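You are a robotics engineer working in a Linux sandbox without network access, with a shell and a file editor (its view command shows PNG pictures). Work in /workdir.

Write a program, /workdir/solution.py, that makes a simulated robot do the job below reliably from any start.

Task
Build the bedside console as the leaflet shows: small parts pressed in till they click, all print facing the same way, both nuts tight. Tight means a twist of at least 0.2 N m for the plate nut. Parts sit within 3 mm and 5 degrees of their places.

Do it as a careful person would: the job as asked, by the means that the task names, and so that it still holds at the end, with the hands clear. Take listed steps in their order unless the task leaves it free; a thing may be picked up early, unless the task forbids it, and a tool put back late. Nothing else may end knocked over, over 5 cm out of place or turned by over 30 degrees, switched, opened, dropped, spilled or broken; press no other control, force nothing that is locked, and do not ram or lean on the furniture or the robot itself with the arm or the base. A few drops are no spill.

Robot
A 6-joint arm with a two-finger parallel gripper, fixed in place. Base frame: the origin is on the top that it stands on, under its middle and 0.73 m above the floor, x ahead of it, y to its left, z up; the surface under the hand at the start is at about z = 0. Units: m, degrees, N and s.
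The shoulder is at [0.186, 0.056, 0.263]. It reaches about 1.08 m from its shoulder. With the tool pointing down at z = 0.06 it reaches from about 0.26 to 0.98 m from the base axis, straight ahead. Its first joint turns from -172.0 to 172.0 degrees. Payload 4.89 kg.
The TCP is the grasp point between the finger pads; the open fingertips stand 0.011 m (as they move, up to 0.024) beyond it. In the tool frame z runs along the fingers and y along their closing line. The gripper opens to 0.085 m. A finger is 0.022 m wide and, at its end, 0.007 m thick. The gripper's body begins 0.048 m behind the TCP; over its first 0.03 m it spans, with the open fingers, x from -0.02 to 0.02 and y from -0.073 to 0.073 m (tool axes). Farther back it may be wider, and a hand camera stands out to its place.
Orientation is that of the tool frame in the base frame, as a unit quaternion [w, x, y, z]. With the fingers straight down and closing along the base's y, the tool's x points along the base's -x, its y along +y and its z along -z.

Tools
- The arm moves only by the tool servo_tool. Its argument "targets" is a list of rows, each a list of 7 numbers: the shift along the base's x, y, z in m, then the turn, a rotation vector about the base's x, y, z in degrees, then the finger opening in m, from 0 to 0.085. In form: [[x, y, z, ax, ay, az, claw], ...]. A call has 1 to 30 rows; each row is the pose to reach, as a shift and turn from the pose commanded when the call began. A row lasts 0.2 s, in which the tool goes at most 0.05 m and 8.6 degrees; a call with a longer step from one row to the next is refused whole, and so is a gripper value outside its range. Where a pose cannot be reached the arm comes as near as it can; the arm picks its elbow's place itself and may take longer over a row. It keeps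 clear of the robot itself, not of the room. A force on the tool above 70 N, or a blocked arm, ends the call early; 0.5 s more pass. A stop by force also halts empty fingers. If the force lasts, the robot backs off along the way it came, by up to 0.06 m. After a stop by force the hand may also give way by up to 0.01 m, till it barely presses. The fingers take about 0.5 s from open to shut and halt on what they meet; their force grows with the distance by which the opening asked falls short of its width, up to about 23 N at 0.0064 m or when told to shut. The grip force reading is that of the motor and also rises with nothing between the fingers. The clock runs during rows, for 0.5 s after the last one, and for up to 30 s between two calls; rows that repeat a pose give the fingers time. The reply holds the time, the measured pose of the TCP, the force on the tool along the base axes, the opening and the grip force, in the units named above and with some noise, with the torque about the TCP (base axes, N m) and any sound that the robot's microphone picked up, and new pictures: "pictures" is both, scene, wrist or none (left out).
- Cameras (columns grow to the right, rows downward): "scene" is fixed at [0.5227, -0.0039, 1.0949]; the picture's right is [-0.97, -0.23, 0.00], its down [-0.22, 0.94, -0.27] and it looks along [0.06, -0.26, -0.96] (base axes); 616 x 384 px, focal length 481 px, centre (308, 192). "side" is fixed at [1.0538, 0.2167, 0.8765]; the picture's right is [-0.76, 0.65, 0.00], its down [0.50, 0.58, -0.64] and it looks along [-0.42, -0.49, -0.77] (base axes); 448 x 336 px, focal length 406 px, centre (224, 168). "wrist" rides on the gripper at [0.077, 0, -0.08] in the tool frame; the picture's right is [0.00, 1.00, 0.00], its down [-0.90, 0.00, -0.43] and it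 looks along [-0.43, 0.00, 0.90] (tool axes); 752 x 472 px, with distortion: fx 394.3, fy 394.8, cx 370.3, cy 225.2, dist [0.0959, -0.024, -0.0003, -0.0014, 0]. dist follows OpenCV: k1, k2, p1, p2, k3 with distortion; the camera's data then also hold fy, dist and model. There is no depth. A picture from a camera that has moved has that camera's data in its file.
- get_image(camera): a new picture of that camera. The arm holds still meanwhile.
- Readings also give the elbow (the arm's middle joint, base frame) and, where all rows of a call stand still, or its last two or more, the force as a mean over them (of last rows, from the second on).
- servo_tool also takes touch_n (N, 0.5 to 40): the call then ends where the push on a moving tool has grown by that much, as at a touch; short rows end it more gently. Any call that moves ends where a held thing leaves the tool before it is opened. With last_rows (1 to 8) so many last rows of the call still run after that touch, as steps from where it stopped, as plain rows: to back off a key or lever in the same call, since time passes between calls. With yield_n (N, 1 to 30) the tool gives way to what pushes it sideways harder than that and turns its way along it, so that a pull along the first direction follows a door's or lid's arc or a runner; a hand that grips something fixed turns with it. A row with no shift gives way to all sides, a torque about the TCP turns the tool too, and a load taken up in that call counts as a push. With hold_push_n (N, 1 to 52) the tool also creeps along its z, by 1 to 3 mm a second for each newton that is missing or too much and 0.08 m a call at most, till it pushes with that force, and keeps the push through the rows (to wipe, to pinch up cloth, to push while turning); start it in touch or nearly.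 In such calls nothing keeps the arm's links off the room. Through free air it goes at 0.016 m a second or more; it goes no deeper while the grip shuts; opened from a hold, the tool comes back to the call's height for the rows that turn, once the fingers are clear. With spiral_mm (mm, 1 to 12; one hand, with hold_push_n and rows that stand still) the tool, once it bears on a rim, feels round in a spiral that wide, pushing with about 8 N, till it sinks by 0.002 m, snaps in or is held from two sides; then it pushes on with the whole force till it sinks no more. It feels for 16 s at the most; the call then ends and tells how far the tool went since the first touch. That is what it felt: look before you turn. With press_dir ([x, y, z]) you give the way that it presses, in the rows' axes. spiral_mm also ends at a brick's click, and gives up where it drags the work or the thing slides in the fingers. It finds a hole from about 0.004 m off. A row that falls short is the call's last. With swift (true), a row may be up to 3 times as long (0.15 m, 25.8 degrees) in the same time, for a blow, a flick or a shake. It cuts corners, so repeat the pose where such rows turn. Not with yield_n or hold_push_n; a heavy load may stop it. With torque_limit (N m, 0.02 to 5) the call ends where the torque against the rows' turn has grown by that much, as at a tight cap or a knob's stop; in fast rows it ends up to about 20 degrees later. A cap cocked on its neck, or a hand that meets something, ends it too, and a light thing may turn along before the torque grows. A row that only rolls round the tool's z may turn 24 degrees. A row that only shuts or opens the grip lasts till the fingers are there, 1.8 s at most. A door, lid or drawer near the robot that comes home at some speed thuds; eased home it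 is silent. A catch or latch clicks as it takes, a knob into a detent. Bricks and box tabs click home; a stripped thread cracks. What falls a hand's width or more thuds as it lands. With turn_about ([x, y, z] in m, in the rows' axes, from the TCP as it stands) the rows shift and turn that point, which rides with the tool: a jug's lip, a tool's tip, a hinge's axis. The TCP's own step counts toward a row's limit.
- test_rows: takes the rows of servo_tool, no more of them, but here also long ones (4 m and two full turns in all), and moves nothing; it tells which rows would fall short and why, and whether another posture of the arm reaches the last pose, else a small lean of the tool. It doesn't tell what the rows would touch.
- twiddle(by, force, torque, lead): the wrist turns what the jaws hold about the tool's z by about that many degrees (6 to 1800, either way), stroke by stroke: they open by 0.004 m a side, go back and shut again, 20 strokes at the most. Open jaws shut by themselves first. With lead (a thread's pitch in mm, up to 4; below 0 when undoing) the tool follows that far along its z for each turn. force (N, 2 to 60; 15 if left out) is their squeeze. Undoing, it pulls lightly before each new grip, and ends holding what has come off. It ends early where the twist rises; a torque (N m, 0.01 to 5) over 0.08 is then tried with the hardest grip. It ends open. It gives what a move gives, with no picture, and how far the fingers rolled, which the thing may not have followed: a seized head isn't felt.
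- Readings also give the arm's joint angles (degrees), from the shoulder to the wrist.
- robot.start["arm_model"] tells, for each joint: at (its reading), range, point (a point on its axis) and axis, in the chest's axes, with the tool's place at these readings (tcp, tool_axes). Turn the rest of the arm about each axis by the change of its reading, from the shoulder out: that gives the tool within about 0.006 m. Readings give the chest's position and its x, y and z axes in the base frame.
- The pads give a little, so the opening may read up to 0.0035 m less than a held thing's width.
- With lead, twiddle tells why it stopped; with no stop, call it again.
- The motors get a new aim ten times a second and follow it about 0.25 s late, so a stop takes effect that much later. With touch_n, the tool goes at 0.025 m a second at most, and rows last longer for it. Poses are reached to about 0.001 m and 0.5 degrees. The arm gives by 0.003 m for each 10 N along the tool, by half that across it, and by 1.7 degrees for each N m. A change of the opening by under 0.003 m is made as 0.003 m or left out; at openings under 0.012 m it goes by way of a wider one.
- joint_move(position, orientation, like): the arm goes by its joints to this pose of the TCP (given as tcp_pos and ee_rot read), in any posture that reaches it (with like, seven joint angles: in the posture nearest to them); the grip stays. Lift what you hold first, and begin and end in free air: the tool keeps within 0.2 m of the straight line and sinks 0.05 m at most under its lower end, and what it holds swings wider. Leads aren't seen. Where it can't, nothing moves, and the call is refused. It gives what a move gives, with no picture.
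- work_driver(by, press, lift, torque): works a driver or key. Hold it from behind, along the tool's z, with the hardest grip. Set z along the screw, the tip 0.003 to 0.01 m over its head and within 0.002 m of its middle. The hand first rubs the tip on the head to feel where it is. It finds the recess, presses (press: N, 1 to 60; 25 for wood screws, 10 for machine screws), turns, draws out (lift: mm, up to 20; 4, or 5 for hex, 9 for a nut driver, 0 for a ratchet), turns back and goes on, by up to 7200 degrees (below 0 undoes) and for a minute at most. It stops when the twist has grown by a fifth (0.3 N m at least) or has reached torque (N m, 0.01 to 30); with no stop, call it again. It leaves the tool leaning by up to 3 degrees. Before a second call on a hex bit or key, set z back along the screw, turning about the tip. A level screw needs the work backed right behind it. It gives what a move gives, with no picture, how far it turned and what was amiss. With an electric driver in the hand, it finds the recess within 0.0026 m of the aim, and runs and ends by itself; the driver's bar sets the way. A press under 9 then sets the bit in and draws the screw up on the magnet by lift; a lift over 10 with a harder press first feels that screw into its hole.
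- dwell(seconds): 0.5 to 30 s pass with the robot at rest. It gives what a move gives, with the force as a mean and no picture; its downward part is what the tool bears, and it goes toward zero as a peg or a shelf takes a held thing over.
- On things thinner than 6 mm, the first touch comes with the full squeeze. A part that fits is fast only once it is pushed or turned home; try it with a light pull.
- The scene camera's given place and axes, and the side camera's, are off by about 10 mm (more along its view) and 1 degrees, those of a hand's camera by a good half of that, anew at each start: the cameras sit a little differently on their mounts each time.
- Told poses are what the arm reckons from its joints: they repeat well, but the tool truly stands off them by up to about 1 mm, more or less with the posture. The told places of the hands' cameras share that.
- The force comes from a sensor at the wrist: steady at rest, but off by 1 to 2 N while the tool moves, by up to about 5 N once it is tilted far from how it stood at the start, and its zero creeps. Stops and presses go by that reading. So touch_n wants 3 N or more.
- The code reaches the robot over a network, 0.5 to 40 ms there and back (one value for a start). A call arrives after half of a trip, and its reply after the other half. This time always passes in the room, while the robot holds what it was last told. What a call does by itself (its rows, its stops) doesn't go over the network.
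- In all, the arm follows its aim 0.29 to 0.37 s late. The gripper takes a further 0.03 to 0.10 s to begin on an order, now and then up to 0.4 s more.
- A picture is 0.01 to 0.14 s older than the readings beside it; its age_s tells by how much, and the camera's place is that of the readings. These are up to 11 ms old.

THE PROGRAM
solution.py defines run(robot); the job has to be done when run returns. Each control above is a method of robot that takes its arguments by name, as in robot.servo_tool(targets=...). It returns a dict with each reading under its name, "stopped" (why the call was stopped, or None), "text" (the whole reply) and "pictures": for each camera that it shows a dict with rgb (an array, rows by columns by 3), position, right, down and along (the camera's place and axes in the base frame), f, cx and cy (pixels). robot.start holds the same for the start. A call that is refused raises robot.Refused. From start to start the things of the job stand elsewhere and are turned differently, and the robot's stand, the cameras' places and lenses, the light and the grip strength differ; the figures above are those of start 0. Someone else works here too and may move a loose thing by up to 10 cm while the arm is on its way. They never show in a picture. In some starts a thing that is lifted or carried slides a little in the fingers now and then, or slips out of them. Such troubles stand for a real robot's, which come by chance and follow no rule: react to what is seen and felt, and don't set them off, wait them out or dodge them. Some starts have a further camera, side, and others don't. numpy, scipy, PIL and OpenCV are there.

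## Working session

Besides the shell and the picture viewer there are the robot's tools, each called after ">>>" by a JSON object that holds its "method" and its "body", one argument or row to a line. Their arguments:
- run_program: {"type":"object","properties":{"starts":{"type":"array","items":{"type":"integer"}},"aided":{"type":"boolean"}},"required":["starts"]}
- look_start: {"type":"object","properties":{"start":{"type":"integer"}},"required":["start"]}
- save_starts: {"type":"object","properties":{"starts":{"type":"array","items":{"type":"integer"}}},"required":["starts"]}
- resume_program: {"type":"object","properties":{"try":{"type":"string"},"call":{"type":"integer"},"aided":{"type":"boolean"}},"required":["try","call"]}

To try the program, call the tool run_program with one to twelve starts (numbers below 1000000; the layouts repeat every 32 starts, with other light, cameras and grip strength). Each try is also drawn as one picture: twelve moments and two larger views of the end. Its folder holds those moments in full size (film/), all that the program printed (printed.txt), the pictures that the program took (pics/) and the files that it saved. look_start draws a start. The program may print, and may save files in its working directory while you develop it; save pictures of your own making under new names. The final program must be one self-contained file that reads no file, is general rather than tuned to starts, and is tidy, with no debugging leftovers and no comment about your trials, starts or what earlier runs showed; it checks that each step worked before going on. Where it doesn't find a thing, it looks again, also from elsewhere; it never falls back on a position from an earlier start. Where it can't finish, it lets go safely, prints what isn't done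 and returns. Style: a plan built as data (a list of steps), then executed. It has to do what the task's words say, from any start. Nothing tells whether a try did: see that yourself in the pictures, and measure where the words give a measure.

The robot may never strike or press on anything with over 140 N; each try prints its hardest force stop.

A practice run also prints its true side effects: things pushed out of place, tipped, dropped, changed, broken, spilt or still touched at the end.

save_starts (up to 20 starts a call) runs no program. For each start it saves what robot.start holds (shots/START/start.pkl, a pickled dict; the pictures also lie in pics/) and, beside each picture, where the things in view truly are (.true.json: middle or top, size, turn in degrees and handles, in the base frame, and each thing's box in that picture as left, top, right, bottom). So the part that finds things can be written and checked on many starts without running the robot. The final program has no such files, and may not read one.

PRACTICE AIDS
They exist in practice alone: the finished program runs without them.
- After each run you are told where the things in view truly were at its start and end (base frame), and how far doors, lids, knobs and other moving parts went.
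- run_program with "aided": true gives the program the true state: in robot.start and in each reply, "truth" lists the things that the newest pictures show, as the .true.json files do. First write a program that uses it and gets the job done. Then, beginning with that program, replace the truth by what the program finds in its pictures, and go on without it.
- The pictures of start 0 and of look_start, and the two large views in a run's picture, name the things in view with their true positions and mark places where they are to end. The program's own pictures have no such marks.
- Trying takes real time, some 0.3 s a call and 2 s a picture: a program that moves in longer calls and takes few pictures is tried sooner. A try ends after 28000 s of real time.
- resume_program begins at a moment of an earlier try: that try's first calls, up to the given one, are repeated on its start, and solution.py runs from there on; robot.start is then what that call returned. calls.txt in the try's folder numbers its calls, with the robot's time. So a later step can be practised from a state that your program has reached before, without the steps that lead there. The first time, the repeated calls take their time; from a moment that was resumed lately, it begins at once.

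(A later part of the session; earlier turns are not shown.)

```bash
cd /workdir; cat src/e_find.py
```

```text
# ---------------------------------------------------------------- finding the leaflet

LEAFLET_SLOPE = twist([0, 0, 0, np.radians(64), 0, 0])


def spot_leaflet(shots, chassis):
    """Likeness and pose of the middle of the foot of the leaflet behind the chassis."""
    pattern = np.full((100, 380, 3), (190, 180, 160), np.uint8)
    pattern[13:84, 210:362] = (150, 115, 45)
    for x, y, width, depth in WINDOWS:
        cv2.fillConvexPoly(pattern, (oblong(width, depth, 0, x, y)[:, :2] / 2
                                     + (286, 48)).astype(np.int32), (130, 130, 130))
    cv2.fillConvexPoly(pattern, np.array([(63, 50), (82, 93), (191, 64), (178, 12)]), (125, 95, 40))
    pattern = tints(cv2.GaussianBlur(pattern, (0, 0), 2)[::4, ::4])
    best = (-1.0, None)
    for behind in np.arange(0.12, 0.36, 0.005):
        plane = chassis @ frame(y=behind) @ LEAFLET_SLOPE @ frame(y=0.048)
        views = [shot.plan(plane, (0.5, 0.048), 0.004) for shot in shots
                 if apply(inverse(plane), shot.eye)[2] > 0.1]
        if not views:
            continue
        count = sum(covered.astype(np.float32) for _, covered in views)[..., None]
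        total = sum(tints(image) * covered[..., None] for image, covered in views)
        mean = (total + 0.1 * total.sum((0, 1)) / max(count.sum(), 1)) / (count + 0.1)
        likeness = cv2.matchTemplate(mean.astype(np.float32), pattern, cv2.TM_CCOEFF_NORMED)[0]
        if likeness.max() > best[0]:
            best = likeness.max(), chassis @ frame(likeness.argmax() * 0.004 - 0.33, behind)
    return best


# ---------------------------------------------------------------- finding the parts

def colour_likeness(tint, colour, white):
    """Near 1 where tints are those of a colour, whether lit, in the shade or washed out."""
    seen, expected = tint - tints(white), tints(white * colour) - tints(white)
    hue = expected[..., :2]
    share = np.clip((seen[..., :2] * hue).sum(-1) / ((hue * hue).sum(-1) + 1e-3), 0.65, 1.1)
    red, blue = (seen[..., k] - share * hue[..., k] for k in (0, 1))
    return np.exp(-0.5 * (((red - blue) / 0.65) ** 2 + ((red + blue) / 0.35) ** 2
                          + ((seen[..., 2] - expected[..., 2]) / 0.3) ** 2))


def slopes(image):
    """A picture's slopes along its rows and columns, and as vectors of twice their angle."""
    root = np.sqrt(image.astype(np.float32))
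    gx, gy = (cv2.Sobel(root, -1, k, 1 - k, scale=0.25) for k in (1, 0))
    return gx, gy, (gx * gx - gy * gy).sum(2), 2 * (gx * gy).sum(2)


class TopView:
    """Many shots laid on one level plane: mean tints, and edges as doubled-angle vectors."""

    def __init__(self, shots, plane, half, pitch, cover):
        self.plane, self.pitch = plane, pitch
        total = weights = 0
        for shot in shots:
            image, covered = shot.plan(plane, half, pitch)
            rows, columns = covered.shape
            v, u = np.mgrid[0:rows:8, 0:columns:8]
            points = self.place(u.ravel(), v.ravel(), covered.shape)
            weight = (~hidden(points, shot.eye, cover)) / (
                0.05 + np.linalg.norm(points - shot.eye, axis=1)) ** 4
            weight = cv2.resize(weight.reshape(u.shape).astype(np.float32), (columns, rows))
            weight *= cv2.erode(covered.astype(np.uint8), np.ones((3, 3), np.uint8))
            _, _, cos, sin = slopes(image)
            norm = np.hypot(cos, sin) + 0.5 ** 2
            total = total + np.dstack([tints(image), cos / norm, sin / norm]) * weight[..., None]
            weights = weights + weight
        mean = total / (weights[..., None] + 1e-3)
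        self.tint, self.edge = mean[..., :3], (mean[..., 3].copy(), mean[..., 4].copy())

    def place(self, u, v, shape):
        return apply(self.plane, np.c_[u - shape[1] // 2, v - shape[0] // 2, 0 * u] * self.pitch)

    def candidates(self, kind, white, taken):
        """The likeliest poses of a part whose top lies in the plane, off the boxes taken."""
        x, y, z = kind.edges[:, PLACE].T / MM
        outer = (np.abs(x) > kind.size[0] / 2 - 1.1) | (np.abs(y) > kind.size[1] / 2 - 1.1)
        outline = kind.edges[(np.abs(z - kind.top) < 1.2) & (np.abs(kind.edges[:, ALONG] @ UP) < 0.5)
                             & (outer | (kind.symmetry < 360) | kind.large)]
        step = np.degrees(4 * self.pitch / (np.hypot(*kind.size[:2]) * MM))
        colour = colour_likeness(self.tint, kind.colour, white).astype(np.float32)
        reach = int(np.linalg.norm(outline[:, :2], axis=1).max() / self.pitch) + 3

        def summed(image, points, values):
            kernel = np.zeros((2 * reach + 1, 2 * reach + 1), np.float32)
            u, v = (points[:, :2] / self.pitch + reach).round().astype(int).T
            np.add.at(kernel, (v, u), values / len(points))
            return cv2.filter2D(image, -1, cv2.GaussianBlur(kernel, (0, 0), 0.6),
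                                borderType=cv2.BORDER_CONSTANT)

        best, best_turn = np.zeros_like(colour), np.zeros_like(colour)
        for turn in np.arange(0, 360 if kind is PLATE else min(kind.symmetry, 180) or 1, step):
            points = apply(frame(yaw=turn), outline[:, PLACE])
            angles = 2 * (np.arctan2(outline[:, 4], outline[:, 3]) + np.radians(turn))
            score = -(summed(self.edge[0], points, np.cos(angles))
                      + summed(self.edge[1], points, np.sin(angles)))
            score *= summed(colour, apply(frame(yaw=turn), top_points(kind)), 1.0)
            best_turn[score > best] = turn
            best = np.maximum(best, score)
        poses = []
        while len(poses) < 6 and best.max() > 0.08:
            v, u = np.unravel_index(best.argmax(), best.shape)
            x, y, z = self.place(u, v, best.shape)[0]
            pose = frame(x, y, z, yaw_of(self.plane) + best_turn[v, u])
            if not overlaps(kind, pose, taken):
                poses.append(pose)
            cv2.circle(best, (int(u), int(v)), 6, 0, -1)
        return poses


def top_points(kind):
    """Points on a part's top face."""
    if kind.large:
        return kind.skin[:, PLACE]
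    u, v = np.mgrid[-0.25:0.26:0.1, -0.25:0.26:0.1]
    return np.c_[u.ravel() * kind.size[0], v.ravel() * kind.size[1], np.full(u.size, kind.top)] * MM


def overlaps(kind, pose, boxes):
    """Whether an upright part would stand on or in any of the boxes."""
    points = apply(pose, top_points(kind)) * [1, 1, 0] + 1.5 * MM * UP
    return clearance(np.c_[points, np.full(len(points), 2 * MM)], boxes) < 0


def best_views(shots, points, cover, count=4):
    """The shots that show these points best."""
    merits = [shot.sees(points, cover).mean() ** 2 / np.linalg.norm(points.mean(0) - shot.eye)
              for shot in shots]
    return [shots[k] for k in np.argsort(merits)[::-1][:count] if merits[k] > 0.3 * max(merits)]


def print_contrast(kind, pose, shots):
    """How much more print there is at a part's label than where it would be after a half turn,
    as the logarithm of the ratio; None if no shot shows both places."""
    x, y, width, depth, axis = kind.label
    energies = []
    for shot in shots:
        views = [shot.plan(pose @ frame(yaw=turn) @ frame(x * MM, y * MM, kind.top * MM),
                           (width * MM / 2, depth * MM / 2), 0.5 * MM) for turn in (0, 180)]
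        if unit(apply(inverse(pose), shot.eye))[2] > 0.5 and all(covered.all() for _, covered in views):
            energies.append([np.mean(np.diff(np.log(image.mean(2) + 12), axis=1 - axis) ** 2) + 1e-5
                             for image, _ in views])
    return np.subtract(*np.log(np.sum(energies, axis=0))) if energies else None


def colour_match(kind, pose, shots, white, cover):
    """How well the colours that the shots show on a part agree with those of its kind."""
    places, normals = apply(pose, kind.skin[:, PLACE]), kind.skin[:, NORMAL] @ pose[:3, :3].T
    total, weights = 0.0, 1e-3
    for shot in shots:
        weight = np.maximum((unit(shot.eye - places) * normals).sum(1), 0) * shot.sees(places, cover)
        seen = tints(shot.rgb[shot.cells(shot.project(places))])
        total += weight @ colour_likeness(seen, kind.skin[:, COLOUR], white)
        weights += weight.sum()
    return total / weights


@dataclass
class Sighting:
    """A pose that a part may have. The merit tells how well shape, colour and print fit there,
    and the weight how much evidence there is for it."""
    kind: Kind
    pose: np.ndarray
    merit: float = 0.0
    weight: float = 0.0


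def examine(kind, guess, shots, white, cover, spread=IN_PLANE):
    """Fits a part near a guess."""
    views = best_views(shots, apply(guess, kind.skin[:, PLACE]), cover)
    if not views:
        return Sighting(kind, guess)
    pose, merit, count = fit(kind.edges, guess, views, kind.boxes if kind.large else (), cover, spread)
    merit *= np.sqrt(colour_match(kind, pose, views, white, cover))
    contrast = print_contrast(kind, pose, views) if kind.label else None
    if contrast is not None:
        merit *= 1 + 0.15 * np.tanh(contrast - 0.5)
    return Sighting(kind, pose, merit, (merit - 0.25) * count / len(views))


def sightings(kinds, shots, middle, half, white, cover, taken):
    """Where parts of these kinds may stand upright on the table, the likeliest first."""
    found, views = [], {}
    for kind in kinds:
        pitch = 3 * MM if kind.large else 1.5 * MM
        level = min((3, 16, 23, 34), key=lambda z: abs(z - kind.top)) * MM
        if (level, pitch) not in views:
            views[level, pitch] = TopView(shots, raised(middle, level), half, pitch, cover)
        found += [examine(kind, raised(pose, -level) @ frame(yaw=turn), shots, white, cover + taken)
                  for pose in views[level, pitch].candidates(kind, white, taken)
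                  for turn in ((0, 180) if kind.symmetry == 360 else (0,))]
    return sorted(found, key=lambda sighting: -sighting.merit)


# ---------------------------------------------------------------- finding a part that has fallen

class Clues:
    """A shot made ready for rating many poses of one kind of part at once."""

    def __init__(self, shot, kind, white):
        self.shot, smooth = shot, cv2.GaussianBlur(shot.rgb.astype(np.float32), (0, 0), 0.8)
        gx, gy, cos, sin = slopes(smooth)
        ridges = cv2.Canny(*((100 * g).astype(np.int16) for g in (gx, gy)), 14, 28, L2gradient=True) > 0
        angles = np.arctan2(sin, cos)
        self.gaps = np.array([
            cv2.distanceTransform(np.uint8(~ridges | (np.cos(angles - k * np.pi / 4) > -0.7)), cv2.DIST_L2, 3)
            for k in range(8)])
        colours, self.which = np.unique(kind.skin[:, COLOUR], axis=0, return_inverse=True)
        self.colours = np.array([colour_likeness(tints(smooth), colour, white) for colour in colours])
        self.edges, self.skin = kind.edges.astype(np.float32), kind.skin.astype(np.float32)

    def rate(self, poses, slack, samples):
        """For each pose, the share of its edges that lie within about `slack` metres of one in
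        the picture, and the share of its skin that has the right colour."""
        shot, to_camera = self.shot, (inverse(self.shot.pose) @ poses).astype(np.float32)
        turn, shift = to_camera[:, :3, :3].transpose(0, 2, 1), to_camera[:, None, :3, 3]
        eye = -(shift @ to_camera[:, :3, :3])[:, 0]

        def facing(rows, normal):
            return eye @ rows[:, normal].T > (rows[:, normal] * rows[:, PLACE]).sum(1)

        def share(values, visible, cells):
            return (np.where(shot.free[cells], values, 0.3) * visible).sum(1) / (visible.sum(1) + 1)

        edges = self.edges[np.linspace(0, len(self.edges) - 1, samples).astype(int)]
        places, along = edges[:, PLACE] @ turn + shift, edges[:, ALONG] @ turn
        du, dv = (along[..., k] * places[..., 2] - places[..., k] * along[..., 2] for k in (0, 1))
        cells = shot.cells(shot.pixels(places))
        gaps = self.gaps[((np.arctan2(dv, du) * (8 / np.pi) + 16.5).astype(int) % 8, *cells)]
        a, b = facing(edges, FACE_A), facing(edges, FACE_B)
        shape = share(1 / (1 + (gaps * places[..., 2] / (slack * shot.lens[0, 0])) ** 2),
                      np.where(edges[:, OUTLINE] > 0, a ^ b, a | b), cells)
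        rows = np.linspace(0, len(self.skin) - 1, min(samples // 2, len(self.skin))).astype(int)
        cells = shot.cells(shot.pixels(self.skin[rows, PLACE] @ turn + shift))
        return shape, share(self.colours[(self.which.ravel()[rows], *cells)],
                            facing(self.skin[rows], NORMAL), cells)


class Ground:
    """The height of the table and of the things on it, round a pose on the table."""
    PITCH, CELLS = 2 * MM, 500

    def __init__(self, middle, boxes):
        self.corner, self.table = middle[:2, 3] - self.PITCH * self.CELLS / 2, middle[2, 3]
        self.heights = np.full((self.CELLS, self.CELLS), self.table, np.float32)
        corners = np.array(list(itertools.product((-1, 1), repeat=3)))
        for points in sorted((apply(pose, half * corners) for pose, half in boxes),
                             key=lambda points: points[:, 2].max()):
            cv2.fillConvexPoly(self.heights, cv2.convexHull(self.cells(points)), points[:, 2].max())

    def cells(self, points):
        return np.clip((points[..., :2] - self.corner) / self.PITCH, 0, self.CELLS - 1).astype(np.int32)

    def gap(self, kind, poses):
        """How far a part floats over the ground in each of these poses."""
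        points = kind.hull[::3 if kind.large else 5] @ poses[:, :3, :3].transpose(0, 2, 1) + poses[:, None, :3, 3]
        cells = self.cells(points)
        return (points[..., 2] - self.heights[cells[..., 1], cells[..., 0]]).min(1)

    def bears(self, kind, pose):
        """Whether a part can lie so: not in the air, and not inside another thing."""
        centre = apply(pose, kind.centre)
        column, row = self.cells(centre)
        return self.gap(kind, pose[None])[0] < 0.006 and (kind.large or centre[2] > self.heights[row, column] - 0.007)


def likely_poses(kind, near, scatter, shots, white, ground):
    """Poses round a place in which a part may lie, however it has fallen. Many random poses are
    let down on the ground, and the best of them are improved in ever smaller steps."""
    random = np.random.default_rng(len(shots))
    clues = [Clues(shot, kind, white) for shot in shots]
    quarter_turns = Rotation.create_group("O").as_matrix()

    def rate(poses, slack, samples):
        ratings = []
        for batch in np.array_split(poses, len(poses) // 2000 + 1):
            shape, colour = np.mean([clue.rate(batch, slack, samples) for clue in clues], axis=0)
            gap = ground.gap(kind, batch)
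            ratings.append(shape * colour - 20 * np.maximum(np.abs(gap + 0.003) - 0.006, 0))
        return np.concatenate(ratings)

    def shaken(poses, count, shift, turns):
        """So many copies of each pose, shifted at random and turned about the part's centre."""
        poses = np.repeat(poses, count, axis=0)
        centres = poses[:, :3, :3] @ kind.centre + poses[:, :3, 3] + random.normal(0, shift, (len(poses), 3))
        poses[:, :3, :3] = turns(poses[:, :3, :3])
        poses[:, :3, 3] = centres - poses[:, :3, :3] @ kind.centre
        return poses

    def tipped(spread):
        return lambda axes: Rotation.from_rotvec(random.normal(0, spread, (len(axes), 3))).as_matrix() @ axes

    def tumbled(axes):
        flat = tipped((0, 0, 4))(quarter_turns[random.integers(24, size=len(axes))])
        return np.where(random.random((len(axes), 1, 1)) < 0.5, flat, tipped(2)(flat))

    def let_down(poses):
        poses[:, 2, 3] -= np.concatenate([ground.gap(kind, batch) for batch in np.array_split(poses, 50)])
        return poses

    def best_of(poses, count, slack, samples, keep):
        """The best of each run of `count` poses, and of these the `keep` best."""
        ratings = rate(poses, slack, samples).reshape(-1, count)
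        best = np.arange(len(ratings)) * count + ratings.argmax(1)
        return poses[best[np.argsort(-ratings.max(1))[:keep]]]

    def improved(poses, schedule):
        for step, keep in schedule:
            trials = shaken(poses, 30, step, tipped(step / np.abs(kind.hull - kind.centre).max()))
            trials[::30] = poses
            poses = best_of(trials, 30, max(0.7 * step, 0.8 * MM), 120, keep)
        return poses

    def distinct(poses, count):
        chosen = []
        for pose in poses:
            if all(not alike(kind, pose, other) for other in chosen):
                chosen.append(pose)
        return np.array(chosen[:count])

    turns = tipped((0.12, 0.08, 0.25)) if kind.large else tumbled
    poses = best_of(let_down(shaken(near[None], int(1.3e6 * scatter), scatter, turns)), 1, 4 * MM, 48, 400)
    if not kind.large:
        poses = best_of(let_down(shaken(poses, 150, 4 * MM, tumbled)), 150, 3 * MM, 48, 300)
    poses = improved(poses, [(4 * MM, 200), (3 * MM, 150), (3 * MM, 100), (2 * MM, 80), (2 * MM, 60),
                             (1.2 * MM, 60), (1.2 * MM, 60), (0.7 * MM, 60)])
    if not kind.large:
        poses = shaken(distinct(poses, 3), 24, 0, lambda axes: axes @ np.resize(quarter_turns, axes.shape))
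        poses = improved(poses, [(2 * MM, 72), (1.2 * MM, 60), (1.2 * MM, 50), (0.7 * MM, 50)])
    return distinct(poses, 12)


def alike(kind, a, b):
    """Whether two poses of a part look much the same."""
    off = inverse(a) @ b
    spin = abs(wrap(yaw_of(off) * 360 / kind.symmetry)) * kind.symmetry / 360 if kind.symmetry else 0
    return (np.linalg.norm(apply(off, kind.centre) - kind.centre) < 5 * MM
            and max(tilt_of(off), spin) < (3 if kind.large else 15))


def levelled(kind, pose, table):
    """The pose laid flat on the table if it is nearly so."""
    for rest in kind.rests():
        off = pose @ inverse(rest)
        flat = frame(*apply(pose, kind.centre)[:2], table, yaw_of(off)) @ rest
        if np.abs(apply(flat, kind.hull) - apply(pose, kind.hull)).max() < 2.5 * MM:
            return flat
    return pose
```

```bash
cd /workdir; cat src/f_bench.py
```

```text
# ---------------------------------------------------------------- knowing the bench

WORK_AREA = (0.56, 0.42)    # half sizes of the area round the chassis where the kit lies
BEYOND = [box(540, 1500, -600, 200, 0, 70), box(540, 1500, 200, 600, 0, 280),
          box(-1500, -540, -600, 600, 0, 200)]


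@dataclass(eq=False)
class Part:
    kind: Kind
    pose: np.ndarray = None     # None while it is not known where the part is
    last_seen: np.ndarray = None
    mounted: bool = False

    def lose(self, near):
        self.last_seen, self.pose, self.mounted = near, None, False


class Bench:
    """What is known of the chassis, the leaflet and the parts, and how to look at them."""

    def __init__(self, arm, kinds):
        self.arm, self.parts = arm, [Part(kind) for kind in kinds]
        self.mount, self.white = np.eye(4), None
        self.chassis = self.leaflet = None
        self.console_lost = False

    def tall_things(self):
        """The stand, the leaflet and the wall behind it; till the leaflet is found, any place
        where it may be."""
        if self.chassis is None:
            return STAND_BOXES + [box(-2000, 2000, -2000, 2000, 0, 200)]
        foot, half = (self.chassis @ frame(y=0.2), 330) if self.leaflet is None else (self.leaflet, 214)
        return (STAND_BOXES + placed(foot @ LEAFLET_SLOPE, [box(-half, half, 0, 305, -90, 1)])
                + placed(foot, [box(-half, half, 80, 210, 0, 150), box(-2000, 2000, 205, 400, 0, 1500)]))

    def low_things(self, without=None):
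        boxes = placed(self.chassis, CHASSIS_BOXES)
        for part in self.parts:
            if part.pose is not None and part is not without:
                boxes += placed(part.pose, part.kind.boxes)
        return boxes

    def cover(self, without=None):
        return self.tall_things() + self.low_things(without)

    def obstacles(self, without=None):
        if self.chassis is None:
            return self.tall_things()
        return self.tall_things() + placed(self.chassis, BEYOND) + self.low_things(without)

    def travel(self, goal, load=None, held=None, speed=1.0, beyond=()):
        """Goes to a pose if there is a free way and the poses beyond it can be reached too."""
        balls = hand_balls(round(self.arm.width, 3))
        way = route(self.arm.aim, goal, balls if load is None else np.vstack([balls, load]),
                    self.obstacles(held), speed)
        if way is None or not self.arm.can_reach(way + list(beyond)):
            return False
        self.arm.follow(way)
        return True

    def shot(self):
        return Shot(self.arm.picture(), self.mount, self.arm.pose, self.arm.width)

    def look_at(self, point, height, turn=0.0, lean=0.0):
        """A shot of a point from this height, the camera facing `turn` off the way outward from
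        the arm's base as nearly as there is room for; None if there is none."""
        outward = bearing(frame(*point))[0] - 12
        obstacles, cover = self.obstacles(), self.tall_things()
        options = itertools.product((0, 25, -25, 50, -50, 90, -90, 130, -130, 165, -165),
                                    (0, 12, -12, 24, 36, 48), (1.0, 1.3))
        for aside, tip, farther in sorted(options, key=lambda o: abs(o[0]) / 4 + abs(o[1]) + 60 * o[2]):
            tool = tool_pose(point, outward + turn + aside, lean + tip) @ frame(z=-height * farther)
            eye = apply(tool, [0.077, 0, -0.08])
            if (room_for(tool, hand_balls(0.085), obstacles) > 0.025
                    and (self.chassis is None or not hidden(np.array([point]), eye, cover)[0])
                    and self.travel(tool)):
                return self.shot()
        return None

    def looks_at(self, point, height, turns, lean=0.0):
        return [shot for shot in (self.look_at(point, height, turn, lean) for turn in turns) if shot]

    def find_chassis(self):
        """Finds the chassis in the fixed cameras' pictures, or else with the hand camera."""
        def anywhere(shot):
            return spot_chassis(shot, frame(0.45), 0.65, range(0, 360, 5), 0.005)

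        def from_the_hand():
            for direction, radius in itertools.product((0, -35, 35, -70, 70), (0.55, 0.8)):
                self.chassis = None
                shot = self.look_at(from_polar(direction, radius, 0, 0, 0)[:3, 3], 0.36)
                if shot:
                    yield anywhere(shot)

        fixed = [anywhere(Shot(picture)) for name, picture in self.arm.robot.start["pictures"].items()
                 if name != "wrist"]
        for likeness, guess in itertools.chain(sorted(fixed, key=lambda s: -s[0]), from_the_hand()):
            if likeness > 0.5:
                self.chassis = guess
                shot = self.look_at(guess[:3, 3], 0.3)
                if shot:
                    likeness, self.chassis = spot_chassis(shot, guess, 0.12, range(-40, 41, 2), 0.003)
                    if likeness > 0.55:
                        return shot
        raise Trouble("the chassis was not found")

    def calibrate(self):
        """Finds the chassis and measures it and the camera's mount; gives the shots taken."""
        views = ((0, 0.17, -110, 0), (-0.05, 0.13, 0, 0), (0.05, 0.13, 80, 0), (0, 0.17, 160, 0),
                 (0, 0.2, 20, 25))
        for aside in (0, 30, -30):
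            shots = [self.find_chassis()]
            for x, height, turn, lean in views:
                shots += self.looks_at(apply(self.chassis, [x, 0, 0]), height, [turn + aside], lean)
            rough = [spot_chassis(shot, self.chassis, 0.04, range(-4, 5, 2), 0.002)[1] for shot in shots]
            chassis, mount, quality = calibrate(shots, rough)
            if quality > 0.6 and len(shots) > 3:
                self.chassis, self.mount = chassis, mount
                for shot in shots:
                    shot.remount(mount)
                return shots
        raise Trouble("the chassis could not be measured")

    def fit_console(self, guess, shots, others):
        """Fits the chassis together with all that is mounted on it."""
        edges, own = [CHASSIS_EDGES], CHASSIS_BOXES[:1] + SOCKET_WALLS
        for part in self.parts:
            if part.mounted:
                seat = inverse(self.chassis) @ part.pose
                edges, own = edges + [edges_at(seat, part.kind.edges[::2])], own + placed(seat, part.kind.boxes)
        return fit(np.vstack(edges), guess, shots, own, self.tall_things() + others, IN_PLANE)

    def move_console(self, chassis):
        for part in self.parts:
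            if part.mounted:
                part.pose = chassis @ inverse(self.chassis) @ part.pose
        self.chassis = chassis

    def track_console(self, others=()):
        """Looks whether the console is still about where it was, and follows a small shift."""
        chassis, quality, count = self.fit_console(self.chassis, [self.shot()], list(others))
        ends = [[-STUD_X * MM, 0, 0], [STUD_X * MM, 0, 0]]
        shift = np.linalg.norm(apply(chassis, ends) - apply(self.chassis, ends), axis=1).mean()
        if count > 100 and quality > 0.5 and shift > 3 * MM:
            self.move_console(chassis)
        self.console_lost = count > 100 and quality < 0.35

    def find_console(self):
        """Finds the console again after it has been shifted."""
        for turns in ((0, 90), (-90, 170)):
            shots = self.looks_at(self.chassis[:3, 3], 0.26, turns)
            guesses = [self.chassis] + [spot_chassis(shot, self.chassis, 0.13, range(-45, 46, 2), 0.003)[1]
                                        for shot in shots]
            chassis, quality, _ = max((self.fit_console(guess, shots, []) for guess in guesses),
                                      key=lambda result: result[1]) if shots else (None, 0, 0)
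            if quality > 0.5:
                self.move_console(chassis)
                self.console_lost = False
                return
        raise Trouble("the console was not found again")

    def cover_area(self, shots, views):
        """Adds shots till every spot of the work area that can be seen is in so many of them."""
        x, y = np.mgrid[-0.48:0.49:0.06, -0.33:0.34:0.06]
        spots = apply(self.chassis, np.c_[x.ravel(), y.ravel(), np.full(x.size, 0.02)])
        cover = self.tall_things()
        spots = spots[[clearance(np.array([[*spot, 0.005], [*(spot + 0.06 * UP), 0]]), cover) > 0
                       for spot in spots]]

        def shown(shot):
            return shot.sees(spots, cover) & (np.linalg.norm(spots - shot.eye, axis=1) < 0.5)

        lacking = views - sum(shown(shot).astype(int) for shot in shots) + np.zeros(len(spots))
        apart = np.linalg.norm(spots[:, None] - spots[None], axis=2)
        while (lacking > 0).any():
            gain = (apart < 0.16) @ (lacking > 0) - 12 * np.linalg.norm(spots - self.arm.pose[:3, 3], axis=1)
            target = np.where(lacking > 0, gain, -np.inf).argmax()
            shot = self.look_at(spots[target], 0.25, 35 * (len(shots) % 3 - 1))
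            if shot:
                shots.append(shot)
                lacking -= shown(shot) & (apart[target] > 0.01)
            lacking[target] -= 1 if shot else views

    def lost(self):
        return [part for part in self.parts if part.pose is None]

    def standing(self, kinds, shots, middle, half):
        """The sightings of parts that stand upright on a free place of the table."""
        return sightings(kinds, shots, middle, half, self.white, self.tall_things(),
                         self.low_things() + placed(self.chassis, BEYOND))

    def identify(self, shots):
        """Gives places to the lost parts that the shots show, to the plainest ones first."""
        for large, least in ((True, 0.6), (False, 0.66), (False, 0.55)):
            kinds = dict.fromkeys(part.kind for part in self.lost() if part.kind.large == large)
            for found in self.standing(kinds, shots, self.chassis, np.add(WORK_AREA, 0.15 * large)):
                wanting = [part for part in self.lost() if part.kind is found.kind]
                if wanting and found.merit > least and not overlaps(found.kind, found.pose, self.low_things()):
                    wanting[0].pose = found.pose

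    def survey(self, shots):
        """Seeks the lost parts all over the work area."""
        for views in (2, 4):
            self.cover_area(shots, views)
            if self.white is None:
                self.white = np.median([np.median(shot.rgb[shot.free > 0], axis=0) for shot in shots], axis=0)
            if self.leaflet is None:
                likeness, foot = spot_leaflet(shots, self.chassis)
                self.leaflet = foot if likeness > 0.55 else None
            self.identify(shots)
            if not self.lost():
                return

    def seek(self, part, near, turns):
        """Looks for a lost part round a pose, however it lies, and then at the likeliest spot
        from close by; tells whether it is there."""
        kind, middle = part.kind, frame(*near[:2, 3], self.chassis[2, 3])
        shots = self.looks_at(middle[:3, 3], 0.3 if kind.large else 0.2, turns)
        cover, ground = self.cover(), Ground(middle, self.low_things())

        def likeliest(guesses, views):
            found = [examine(kind, guess, views, self.white, cover, FREE) for guess in guesses]
            return max((sighting for sighting in found if ground.bears(kind, sighting.pose)),
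                       key=lambda sighting: sighting.weight, default=Sighting(kind, near))

        if not shots:
            return False
        upright = [found.pose for found in self.standing([kind], shots, middle, (0.18, 0.18))[:4]]
        best = likeliest(upright + list(likely_poses(kind, near, 0.045, shots, self.white, ground)), shots)
        if best.merit > 0.35 and not kind.large:
            shots = self.looks_at(apply(best.pose, kind.centre), 0.08, np.add(turns, 20), 12) or shots
            best = likeliest([best.pose, *likely_poses(kind, best.pose, 0.01, shots, self.white, ground)], shots)
        if best.merit > 0.45:
            part.pose = levelled(kind, best.pose, ground.table)
        return part.pose is not None

    def search(self):
        """Seeks each lost part round the place where it last was, then everywhere on the table
        in case it stands upright, and then in a wider round."""
        self.arm.set_fingers(0.085)
        if self.console_lost:
            self.find_console()
        for part in self.lost():
            for turns in ((0, 90, -90), (160, 45, -45)):
                if part.last_seen is None or self.seek(part, part.last_seen, turns):
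                    break
        if self.lost():
            self.survey([])
        for part in self.lost():
            for radius, direction in itertools.product((0.1, 0.2), range(0, 360, 60)):
                shift = apply(frame(yaw=direction + 300 * radius), [radius, 0, 0])
                if part.last_seen is None or self.seek(part, frame(*shift) @ part.last_seen, (0, 80, -80)):
                    break

    def review(self, target):
        """Measures a part from where the hand is, and checks its loose neighbours; those that
        are not there any more count as lost."""
        shot, middle = self.shot(), target.pose
        for part in self.parts:
            if part.pose is None or part.mounted or distance(part.pose, middle) > 0.15:
                continue
            cover = self.cover(part)
            if part is target or shot.sees(apply(part.pose, top_points(part.kind)), cover).all():
                shifts = [(0, 0)] + [(x * step, y * step) for x, y in ((1, 0), (-1, 0), (0, 1), (0, -1))
                                     for step in (4 * MM, 8 * MM) if part is target]
                found = max((examine(part.kind, frame(*apply(frame(yaw=yaw_of(part.pose)), [x, y, 0])) @ part.pose, [shot], self.white, cover)
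                             for x, y in shifts), key=lambda sighting: sighting.merit)
                if found.merit < (0.4 if part is target else 0.25):
                    part.lose(part.pose)
                elif part is target:
                    if not part.kind.symmetry and tilt_of(part.pose) < 3:
                        found.pose[:3, :3] = part.pose[:3, :3]
                    part.pose = found.pose
```

```bash
cd /workdir; cat src/g_work.py src/h_mount.py src/i_plan.py
```

```text
# ---------------------------------------------------------------- grips

STEEPEST = 70       # the most that the tool leans, in degrees


@dataclass
class Grip:
    """A way to hold a part: the tool's pose in the part's axes, the width between the fingers,
    and how much of that is lost as they shut and turn the part square."""
    pose: np.ndarray
    width: float
    cost: float = 0.0
    askew: float = 0.0

    def load(self, kind):
        """Balls round the held part, in the tool's axes."""
        return balls_in(placed(inverse(self.pose), kind.boxes))

    def slant(self, pose):
        """How far the tool leans when the part has this pose."""
        return 180 - tilt_of(pose @ self.pose)


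def pinch(kind, x, y, turn, width, lean=0.0, cost=0.0):
    """A grip from above at a place on a part, given in mm, with the tool turned and leaning."""
    slant = np.radians(abs(lean))
    tips = 5 + 11 * np.sin(slant) if lean else kind.grip
    hold = max(tips, 0.65 * min(kind.size[2], 26))
    back = finger_length(width * MM) - (hold - tips) / np.cos(slant) * MM
    tool = tool_pose(np.array([x, y, hold]) * MM, turn, lean) @ frame(z=-back)
    return Grip(tool, width * MM, cost)


def straight_grips(kind):
    """The grips with which a part can be mounted."""
    width, depth, _ = kind.size
    if kind is SURROUND:
        return [pinch(kind, x, y, turn, 9.5, cost=abs(x) / 20)
                for x in (0, -6, 6) for y in (-63.3, 63.3) for turn in (0, 180)]
    if kind is PLATE:
        return [pinch(kind, 0, 2, turn, 8) for turn in (0, 180)]
    if not kind.symmetry:
        return [pinch(kind, 0, 0, turn, width) for turn in range(0, 360, 20)]
    return [pinch(kind, 0, 0, turn, width if turn % 180 else depth, cost=0.3 * bool(turn % 180))
            for turn in (0, 90, 180, 270)]


def edge_grips(kind):
    """The grips with which a large part can be moved out of an awkward place."""
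    if kind is SURROUND:
        places = ([(x, y, 0, 9.5) for x in (0, -60, 60, -110, 110) for y in (-63.3, 63.3)]
                  + [(x, 0, 90, 9.5) for x in (-145.3, 145.3)])
    else:
        places = [(x, 2, 0, 8) for x in (0, -18, 18, -34, 34)]
    return [pinch(kind, x, y, turn + half, across, lean, abs(x) / 100)
            for x, y, turn, across in places for half in (0, 180)
            for lean in (0, 15, -15, 30, -30, 45, -45)]


def body_grips(kind, pose):
    """The grips on a small part, whichever way it lies."""
    width, depth, _ = kind.size
    turns, skews = np.arange(0, 360, 90), (0, 14, -14, 28, -28) if tilt_of(pose) < 3 else (0,)
    if not kind.symmetry:
        level = np.degrees(np.arctan2(pose[2, 1], pose[2, 0]))
        turns, skews = level + np.arange(0, 360, 20 if abs(pose[2, 2]) > 0.9 else 180), (0,)
    grips = []
    for turn, skew, lean in itertools.product(turns, skews, range(-180, 180, 12)):
        across, along = (width, depth) if turn % 180 else (depth, width)
        spanned = np.abs(frame(yaw=skew)[0, :2]) @ (across, along)
        extent = np.abs(pitched(lean)[0, [0, 2]]) @ (kind.top, along) / 2
        for cost, tips in ((0, 5), (0.4, 0), (1.2, min(-3, 9 - extent))):
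            back = finger_length(across * MM) - tips * MM
            grips.append(Grip(tool_pose(kind.centre, turn + skew, lean) @ frame(z=-back), spanned * MM,
                              cost + abs(skew) / 14, (spanned - across) * MM))
    return [grip for grip in grips if grip.slant(pose) < STEEPEST]


# ---------------------------------------------------------------- taking and putting down

class Hand:
    """Takes parts, carries them and puts them down."""

    def __init__(self, arm, bench):
        self.arm, self.bench = arm, bench
        self.held = self.grip = None

    def room_at(self, part, pose, grip, spare):
        """The least gap to other things while the hand comes to a part at a pose, open by
        `spare` more than its width, and shuts on it."""
        obstacles, tool = self.bench.obstacles(part), pose @ grip.pose
        opened, shut = (hand_balls(round(grip.width + more, 3)) for more in (spare, 0))
        room = room_for(tool, opened, obstacles)
        if room > 0:
            room = min(room, room_for(tool, shut, obstacles),
                       *(room_for(tool @ frame(z=-back), opened, obstacles) for back in (0.02, 0.045, 0.08)))
        return room

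    def ways_to_take(self, part, pose, grips):
        """The grips that have room at a pose, each with its cost and its opening."""
        ways = []
        for grip in grips:
            for spare in (0.016, 0.01, 0.006):
                room = self.room_at(part, pose, grip, spare)
                if room > 0.002 or room < -0.01:
                    break
            if room > 0.0005:
                cost = (grip.cost + grip.slant(pose) / 40 + 60 * (0.016 - spare)
                        + 200 * max(0, 0.006 - room))
                ways.append((cost, grip, grip.width + spare))
        return sorted(ways, key=lambda way: way[0])

    def can_carry(self, part, grip, start, goal):
        balls = np.vstack([hand_balls(round(grip.width, 3)), grip.load(part.kind)])
        return any(route(start @ grip.pose, goal @ frame(yaw=turn) @ grip.pose, balls,
                         self.bench.obstacles(part)) for turn in (0, 180)[:1 + (part.kind is SURROUND)])

    def ways_to_mount(self, part, pose, seat):
        """Grip, opening and final pose for each way from a pose to the seat, the best first."""
        kind, ways = part.kind, []
        if tilt_of(pose) > 3:
            return []
        for cost, grip, opening in self.ways_to_take(part, pose, straight_grips(kind)):
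            tool = pose @ grip.pose
            if kind.large and not self.can_carry(part, grip, pose, raised(seat, 0.05)):
                continue
            for turn in range(0, 360, kind.symmetry or 45):
                final = seat @ frame(yaw=turn)
                room = self.room_at(part, raised(final, 0.008 * (kind is NUT)), grip, 0.004)
                if room > (-0.002 if kind is SURROUND else 0):
                    rolls = posture(tool)[1], posture(final @ grip.pose)[1]
                    ways.append((cost + 200 * max(0, 0.005 - room) + abs(rolls[1] - rolls[0]) / 600
                                 + max(0, max(map(abs, rolls)) - 155) / 20, grip, opening, final))
        return [way[1:] for way in sorted(ways, key=lambda way: way[0])]

    def grasp(self, part, grip, opening):
        """Looks at a part from close by and grips it; False if there is no way there."""
        arm, planned = self.arm, part.pose
        tool = planned @ grip.pose
        if not self.bench.travel(tool @ frame(z=-0.08), beyond=[tool]):
            return False
        arm.set_fingers(max(opening, 0.06))
        self.bench.review(part)
        if self.bench.lost() or distance(part.pose, planned) > 0.004:
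            raise Trouble("things are not where they were")
        tool, arm.opening = part.pose @ grip.pose, opening
        above = tool @ frame(z=-(max(part.kind.size[2], 30) + 4) * MM)
        arm.follow(line(arm.aim, above, 0.015) + [above])
        arm.settle(above, 0.8 * MM, 0.8)
        if arm.feel(tool, 6):
            part.lose(part.pose)
            raise Trouble("the fingers met something on their way down")
        arm.settle(tool, 0.8 * MM, 0.8)
        arm.set_fingers(0)
        if not -0.0036 - grip.askew < arm.width - grip.width < 0.002:
            arm.set_fingers(opening)
            part.lose(part.pose)
            raise Trouble("the fingers did not close on it as they should")
        self.held, self.grip, arm.sounds = part, Grip(grip.pose, arm.width), ""
        return True

    def has_slipped(self):
        return self.arm.width < 0.004

    def held_pose(self):
        return self.arm.pose @ inverse(self.grip.pose)

    def carry(self, pose):
        """Carries the held part to a pose."""
        kind = self.held.kind
        if not self.bench.travel(pose @ self.grip.pose, self.grip.load(kind), self.held,
                                 0.5 if kind.large else 0.85):
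            raise Trouble("there is no way to carry it")

    def release(self, pose, spare=0.005):
        """Lets go of the held part, which stays at a pose, and draws the hand back."""
        self.held.pose, self.held = pose, None
        self.arm.set_fingers(self.grip.width + spare)
        self.withdraw()

    def withdraw(self):
        self.arm.send(line(self.arm.aim, self.arm.aim @ frame(z=-0.03), 0.007))
        self.arm.go(lifted(self.arm.aim, self.arm.aim[2, 3] + 0.04) if posture(self.arm.aim) else self.arm.aim)

    def lower_and_leave(self, expected=None):
        """Lowers the held part till it touches and leaves it there. Unless it is known what
        pose that gives it, it has to be sought again."""
        part = self.held
        for _ in range(4):
            height = apply(self.held_pose(), part.kind.hull)[:, 2].min() - self.bench.chassis[2, 3]
            if height < -0.002 or self.arm.feel(raised(self.arm.aim, -min(height + 0.003, 0.1)), 4):
                break
        self.release(self.held_pose() if expected is None else expected, 0.01)
        if expected is None:
            part.lose(part.pose)

    def set_down(self, pose, certain=False):
        """Carries the held part to a pose on the table and leaves it there."""
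        self.carry(raised(pose, 0.022))
        self.lower_and_leave(pose if certain else None)

    def free_places(self, part, rest, near, keep_free):
        """Poses in which a part lies at ease on the table, the nearest to a pose first."""
        x, y = np.mgrid[-0.36:0.37:0.03, -0.3:0.13:0.03]
        spots = apply(self.bench.chassis, np.c_[x.ravel(), y.ravel(), 0 * x.ravel()])
        obstacles, body = self.bench.obstacles(part) + list(keep_free), balls_in(part.kind.boxes)
        turns = sorted(range(-180, 180, 30), key=abs)
        for spot in sorted(spots, key=lambda spot: np.linalg.norm(spot - near[:3, 3])):
            if 0.38 < bearing(frame(*spot))[1] < 0.8 and clearance(np.array([[*spot, 0.03]]), obstacles) > 0:
                for turn in turns:
                    place = frame(*spot, yaw_of(near) + turn) @ rest
                    if clearance(np.c_[apply(place, body[:, :3]), body[:, 3]], obstacles) > 0.028:
                        yield place

    def place_for(self, part, pose, grip, rest, keep_free=()):
        """A free place to which the hand can take a part from a pose to leave it lying so, and
        where it can take it again from above; None if there is none."""
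        for place in itertools.islice(self.free_places(part, rest, pose, keep_free), 150):
            if (self.room_at(part, place, grip, 0.01) > 0.002
                    and (tilt_of(rest) or self.ways_to_take(part, place, straight_grips(part.kind)))
                    and self.can_carry(part, grip, pose, raised(place, 0.022))):
                return place
        return None

    def move_aside(self, part, keep_free=()):
        """Puts a part on a free place of the table, upright if the hand can turn it so far."""
        kind, upright = part.kind, tilt_of(part.pose) < 3
        grips = ([grip for grip in edge_grips(kind) if not grip.cost] if kind.large
                 else body_grips(kind, part.pose))
        ways = self.ways_to_take(part, part.pose, grips)
        for rest in itertools.islice(kind.rests(), 1 if kind.large or upright else 5):
            able = [way for way in ways if way[1].slant(rest) < STEEPEST]
            for _, grip, opening in sorted(able, key=lambda way: way[0] + way[1].slant(rest) / 40)[:10]:
                place = self.place_for(part, part.pose, grip, rest, keep_free)
                if place is not None and self.grasp(part, grip, opening):
                    self.set_down(place, upright and not grip.askew)
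                    return True
        return False

    def clear_round(self, part):
        """Moves the nearest loose small part out of the way of another."""
        zone = [(pose, half + 0.11) for pose, half in placed(part.pose, part.kind.boxes)]
        gaps = {other: clearance(np.array([[*other.pose[:3, 3], 0]]), zone) for other in self.bench.parts
                if other.pose is not None and not (other is part or other.mounted or other.kind.large)}
        return any(self.move_aside(other, zone) for other in sorted(gaps, key=gaps.get) if gaps[other] < 0)

    def slide(self, part, seat):
        """Slides a large part over the table to a place from which it can be mounted."""
        obstacles, body = self.bench.obstacles(part), balls_in(part.kind.boxes)
        ways = self.ways_to_take(part, part.pose, edge_grips(part.kind))[:12]

        def is_free(pose):
            return (clearance(np.c_[apply(pose, body[:, :3]), body[:, 3]], obstacles) > 0.005
                    and (np.abs(apply(inverse(self.bench.chassis), pose[:3, 3])[:2]) < (0.38, 0.28)).all())

        for length, direction, turn in itertools.product(np.arange(0.03, 0.25, 0.03), range(0, 360, 20),
                                                         (0, 15, -15)):
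            place = frame(*apply(frame(yaw=direction), [length, 0, 0])) @ part.pose @ frame(yaw=turn)
            if not (is_free(place) and self.ways_to_mount(part, place, seat)):
                continue
            for _, grip, opening in ways:
                balls = np.vstack([hand_balls(round(opening, 3)), grip.load(part.kind)])
                if (all(room_for(raised(pose, 0.004) @ grip.pose, balls, obstacles) > 0
                        for pose in line(part.pose, place, 0.01, 2)) and self.grasp(part, grip, opening)):
                    self.arm.follow([pose @ grip.pose for pose in line(part.pose, place, 0.01, 2)])
                    self.lower_and_leave(place)
                    return True
        return False

    def take(self, part, seat):
        """Takes a part so that it can go on its seat and gives the pose in which it is to end;
        or, if it lies too awkwardly for that, puts it in a better place and gives None."""
        for grip, opening, final in self.ways_to_mount(part, part.pose, seat)[:12]:
            if self.can_carry(part, grip, part.pose, raised(final, 0.04)) and self.grasp(part, grip, opening):
                return final
        on_table = part.pose[2, 3] < 0.005 and tilt_of(part.pose) < 3
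        if (part.kind.large and on_table and self.slide(part, seat) or self.move_aside(part)
                or self.clear_round(part)):
            return None
        part.lose(part.pose)
        raise Trouble("no grip reaches it")

    def recover(self):
        """Gets the hand empty and clear after something has gone wrong."""
        part = self.held
        if part and not self.has_slipped():
            try:
                place = self.place_for(part, self.held_pose(), self.grip, np.eye(4))
                if place is not None and self.grip.slant(place) < STEEPEST:
                    self.set_down(place)
            except Trouble as trouble:
                print(f"{part.kind.name}: {trouble}")
        if self.held and not self.has_slipped():
            self.lower_and_leave()
        elif self.held:
            self.held.lose(self.held_pose())
            self.held = None
        if self.arm.aim[2, 3] < 0.1:
            self.withdraw()


# ---------------------------------------------------------------- mounting

PITCH = 1.25 * MM       # of the studs' thread
STROKE = 300            # degrees that the wrist turns a nut in one go
TIGHT, SAFELY_TIGHT = 0.22, 0.3     # N m


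class Fitter(Hand):
    """Mounts the held part; a final pose is given in the chassis's axes."""

    def line_up(self, final, height):
        """Carries the held part over its seat; gives its final pose in the room."""
        self.carry(raised(self.bench.chassis @ final, height))
        self.bench.track_console(placed(self.held_pose(), self.held.kind.boxes))
        if self.bench.console_lost:
            raise Trouble("the console is not where it was")
        goal = self.bench.chassis @ final
        self.arm.settle(raised(goal, height) @ self.grip.pose)
        return goal

    def sink(self, goal, height, force):
        """Lowers the held part to a height over its final pose, or till it touches."""
        self.arm.feel(raised(goal, height) @ self.grip.pose, force)
        if self.has_slipped():
            raise Trouble("it slipped out of the fingers")

    def leave_mounted(self, goal):
        part = self.held
        self.release(goal)
        part.mounted = True

    def press_in(self, final):
        """Presses the held part home till it clicks."""
        goal = self.line_up(final, 0.03)
        self.sink(goal, 0.01, 4)
        for force in (28, 36):
            if "snap" not in self.arm.sounds:
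                self.arm.push(force, spiral_mm=3)
        if "snap" not in self.arm.sounds:
            raise Trouble("it did not click")
        self.leave_mounted(goal)

    def lay_on(self, final):
        """Lowers the held part over what stands on the chassis, and looks how it lies."""
        part = self.held
        goal = self.line_up(final, (STUD_TOP + 12) * MM - final[2, 3])
        self.sink(goal, -0.004, 5)
        if self.held_pose()[2, 3] > goal[2, 3] + 1.2 * MM:
            self.arm.push(8, spiral_mm=2)
        self.release(goal)
        self.arm.set_fingers(0.085)
        shots = self.bench.looks_at(goal[:3, 3], 0.17, (0, 90), 20)
        found = examine(part.kind, goal, shots, self.bench.white, self.bench.cover(part), FREE)
        off = np.abs(apply(found.pose, part.kind.hull) - apply(goal, part.kind.hull)).max()
        if found.merit < 0.4 or off > 3 * MM:
            part.lose(goal)
            raise Trouble("it does not lie on its seat")
        part.mounted = True

    def roll(self, goal, degrees, pace, **options):
        """Goes to a pose close by while the tool rolls by so much about its own axis."""
        start, unrolled = self.arm.aim, goal @ frame(yaw=-degrees)
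        shares = np.linspace(0, 1, int(abs(degrees) / pace) + 3)[1:]
        return self.arm.send([between(start, unrolled, share) @ frame(yaw=share * degrees)
                              for share in shares], **options)

    def wind_back(self, goal, height):
        """Turns the wrist to the start of a stroke, with the TCP at a height over a stud."""
        back = self.arm.reply["joint angles"][-1] + STROKE / 2
        start = tool_pose((*goal[:2, 3], height), heading(self.arm.pose)) @ frame(yaw=-back)
        stopped = self.roll(start, -back, 22)
        if stopped:
            raise Trouble(stopped)
        self.arm.settle(start, 0.8 * MM, 3)

    def grip_again(self, goal):
        """Takes a new grip on a nut, above its neighbours; gives the torque reading at no load."""
        arm = self.arm
        arm.set_fingers(self.grip.width + 0.009)
        self.wind_back(goal, goal[2, 3] + 0.011 + finger_length(self.grip.width))
        zero = arm.torque[2]
        arm.set_fingers(0)
        if abs(arm.width - self.grip.width) > 0.003:
            raise Trouble("the nut is not on its stud")
        return zero

    def tighten(self, zero):
        """Turns a seated nut on in small steps; gives the most torque that it has taken."""
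        most = 0.0
        for _ in range(15):
            self.roll(self.arm.aim @ frame(yaw=6), 6, 7)
            torque = self.arm.torque[2] - zero
            most = max(most, torque)
            if most > SAFELY_TIGHT or (most > TIGHT and torque < most - 0.02):
                break
        return most

    def screw_on(self, final):
        """Sets the held nut on its stud, runs it down and tightens it."""
        arm, goal = self.arm, self.line_up(final, 0.028)
        self.wind_back(goal, arm.aim[2, 3])
        goal = goal @ frame(yaw=yaw_of(self.held_pose()) - yaw_of(goal))
        self.sink(goal, 0.011, 4)
        arm.push(8, spiral_mm=3)
        for _ in range(13):
            stroke = STROKE / 2 - arm.reply["joint angles"][-1]
            seated = self.roll(arm.aim @ frame(z=PITCH * stroke / 360, yaw=stroke), stroke, 22,
                               torque_limit=0.08)
            zero = self.grip_again(goal)
            if seated and self.tighten(zero) > TIGHT:
                return self.leave_mounted(goal)
        if arm.feel(raised(arm.aim, 0.012), 4):
            self.release(goal)
            raise Failure("a nut is on its thread but does not get tight")
        raise Trouble("it did not take the thread")

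    def carry_out(self, step, part):
        """Mounts a part, starting over whenever something goes wrong."""
        for _ in range(10):
            try:
                if self.bench.lost() or self.bench.console_lost:
                    self.bench.search()
                if part.pose is None:
                    raise Trouble("it was not found")
                final = self.take(part, self.bench.chassis @ step.seat)
                if final is not None:
                    return step.action(self, inverse(self.bench.chassis) @ final)
            except Trouble as trouble:
                print(f"{part.kind.name}: {trouble}")
                self.bench.console_lost |= bool(self.held) and not self.has_slipped()
                self.recover()
        raise Failure(f"the {part.kind.name} could not be mounted")


# ---------------------------------------------------------------- the plan

@dataclass
class Step:
    action: callable
    kind: Kind
    x: float        # the seat on the chassis, in mm
    y: float
    z: float

    @property
    def seat(self):
        return frame(self.x * MM, self.y * MM, self.z * MM)


def plug(kind, socket=None):
    return Step(Fitter.press_in, kind, *SOCKETS[socket or kind.name][:2], DECK)


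PLAN = [
    plug(FUSE), plug(BATTERY),
    plug(RELAY, "left relay"), plug(RELAY, "right relay"),
    plug(CLOCK), plug(CHARGER),
    plug(WHITE), plug(BLUE),
    plug(RED), plug(GREEN),
    plug(DIMMER),
    Step(Fitter.lay_on, SURROUND, 0, 0, DECK),
    Step(Fitter.lay_on, PLATE, 0, 0, 42),
    Step(Fitter.press_in, CAP, *SOCKETS["dimmer module"][:2], 51),
    Step(Fitter.screw_on, NUT, -STUD_X, 0, 45),
    Step(Fitter.screw_on, NUT, STUD_X, 0, 45),
]


def run(robot):
    arm = Arm(robot)
    bench = Bench(arm, [step.kind for step in PLAN])
    fitter = Fitter(arm, bench)
    try:
        bench.survey(bench.calibrate())
        for step, part in zip(PLAN, bench.parts):
            fitter.carry_out(step, part)
    except (Failure, robot.Refused) as failure:
        print(f"Stopped: {failure}")
    missing = [part.kind.name for part in bench.parts if not part.mounted]
    print("Not done: " + ", ".join(missing) if missing else "The console is built.")
```

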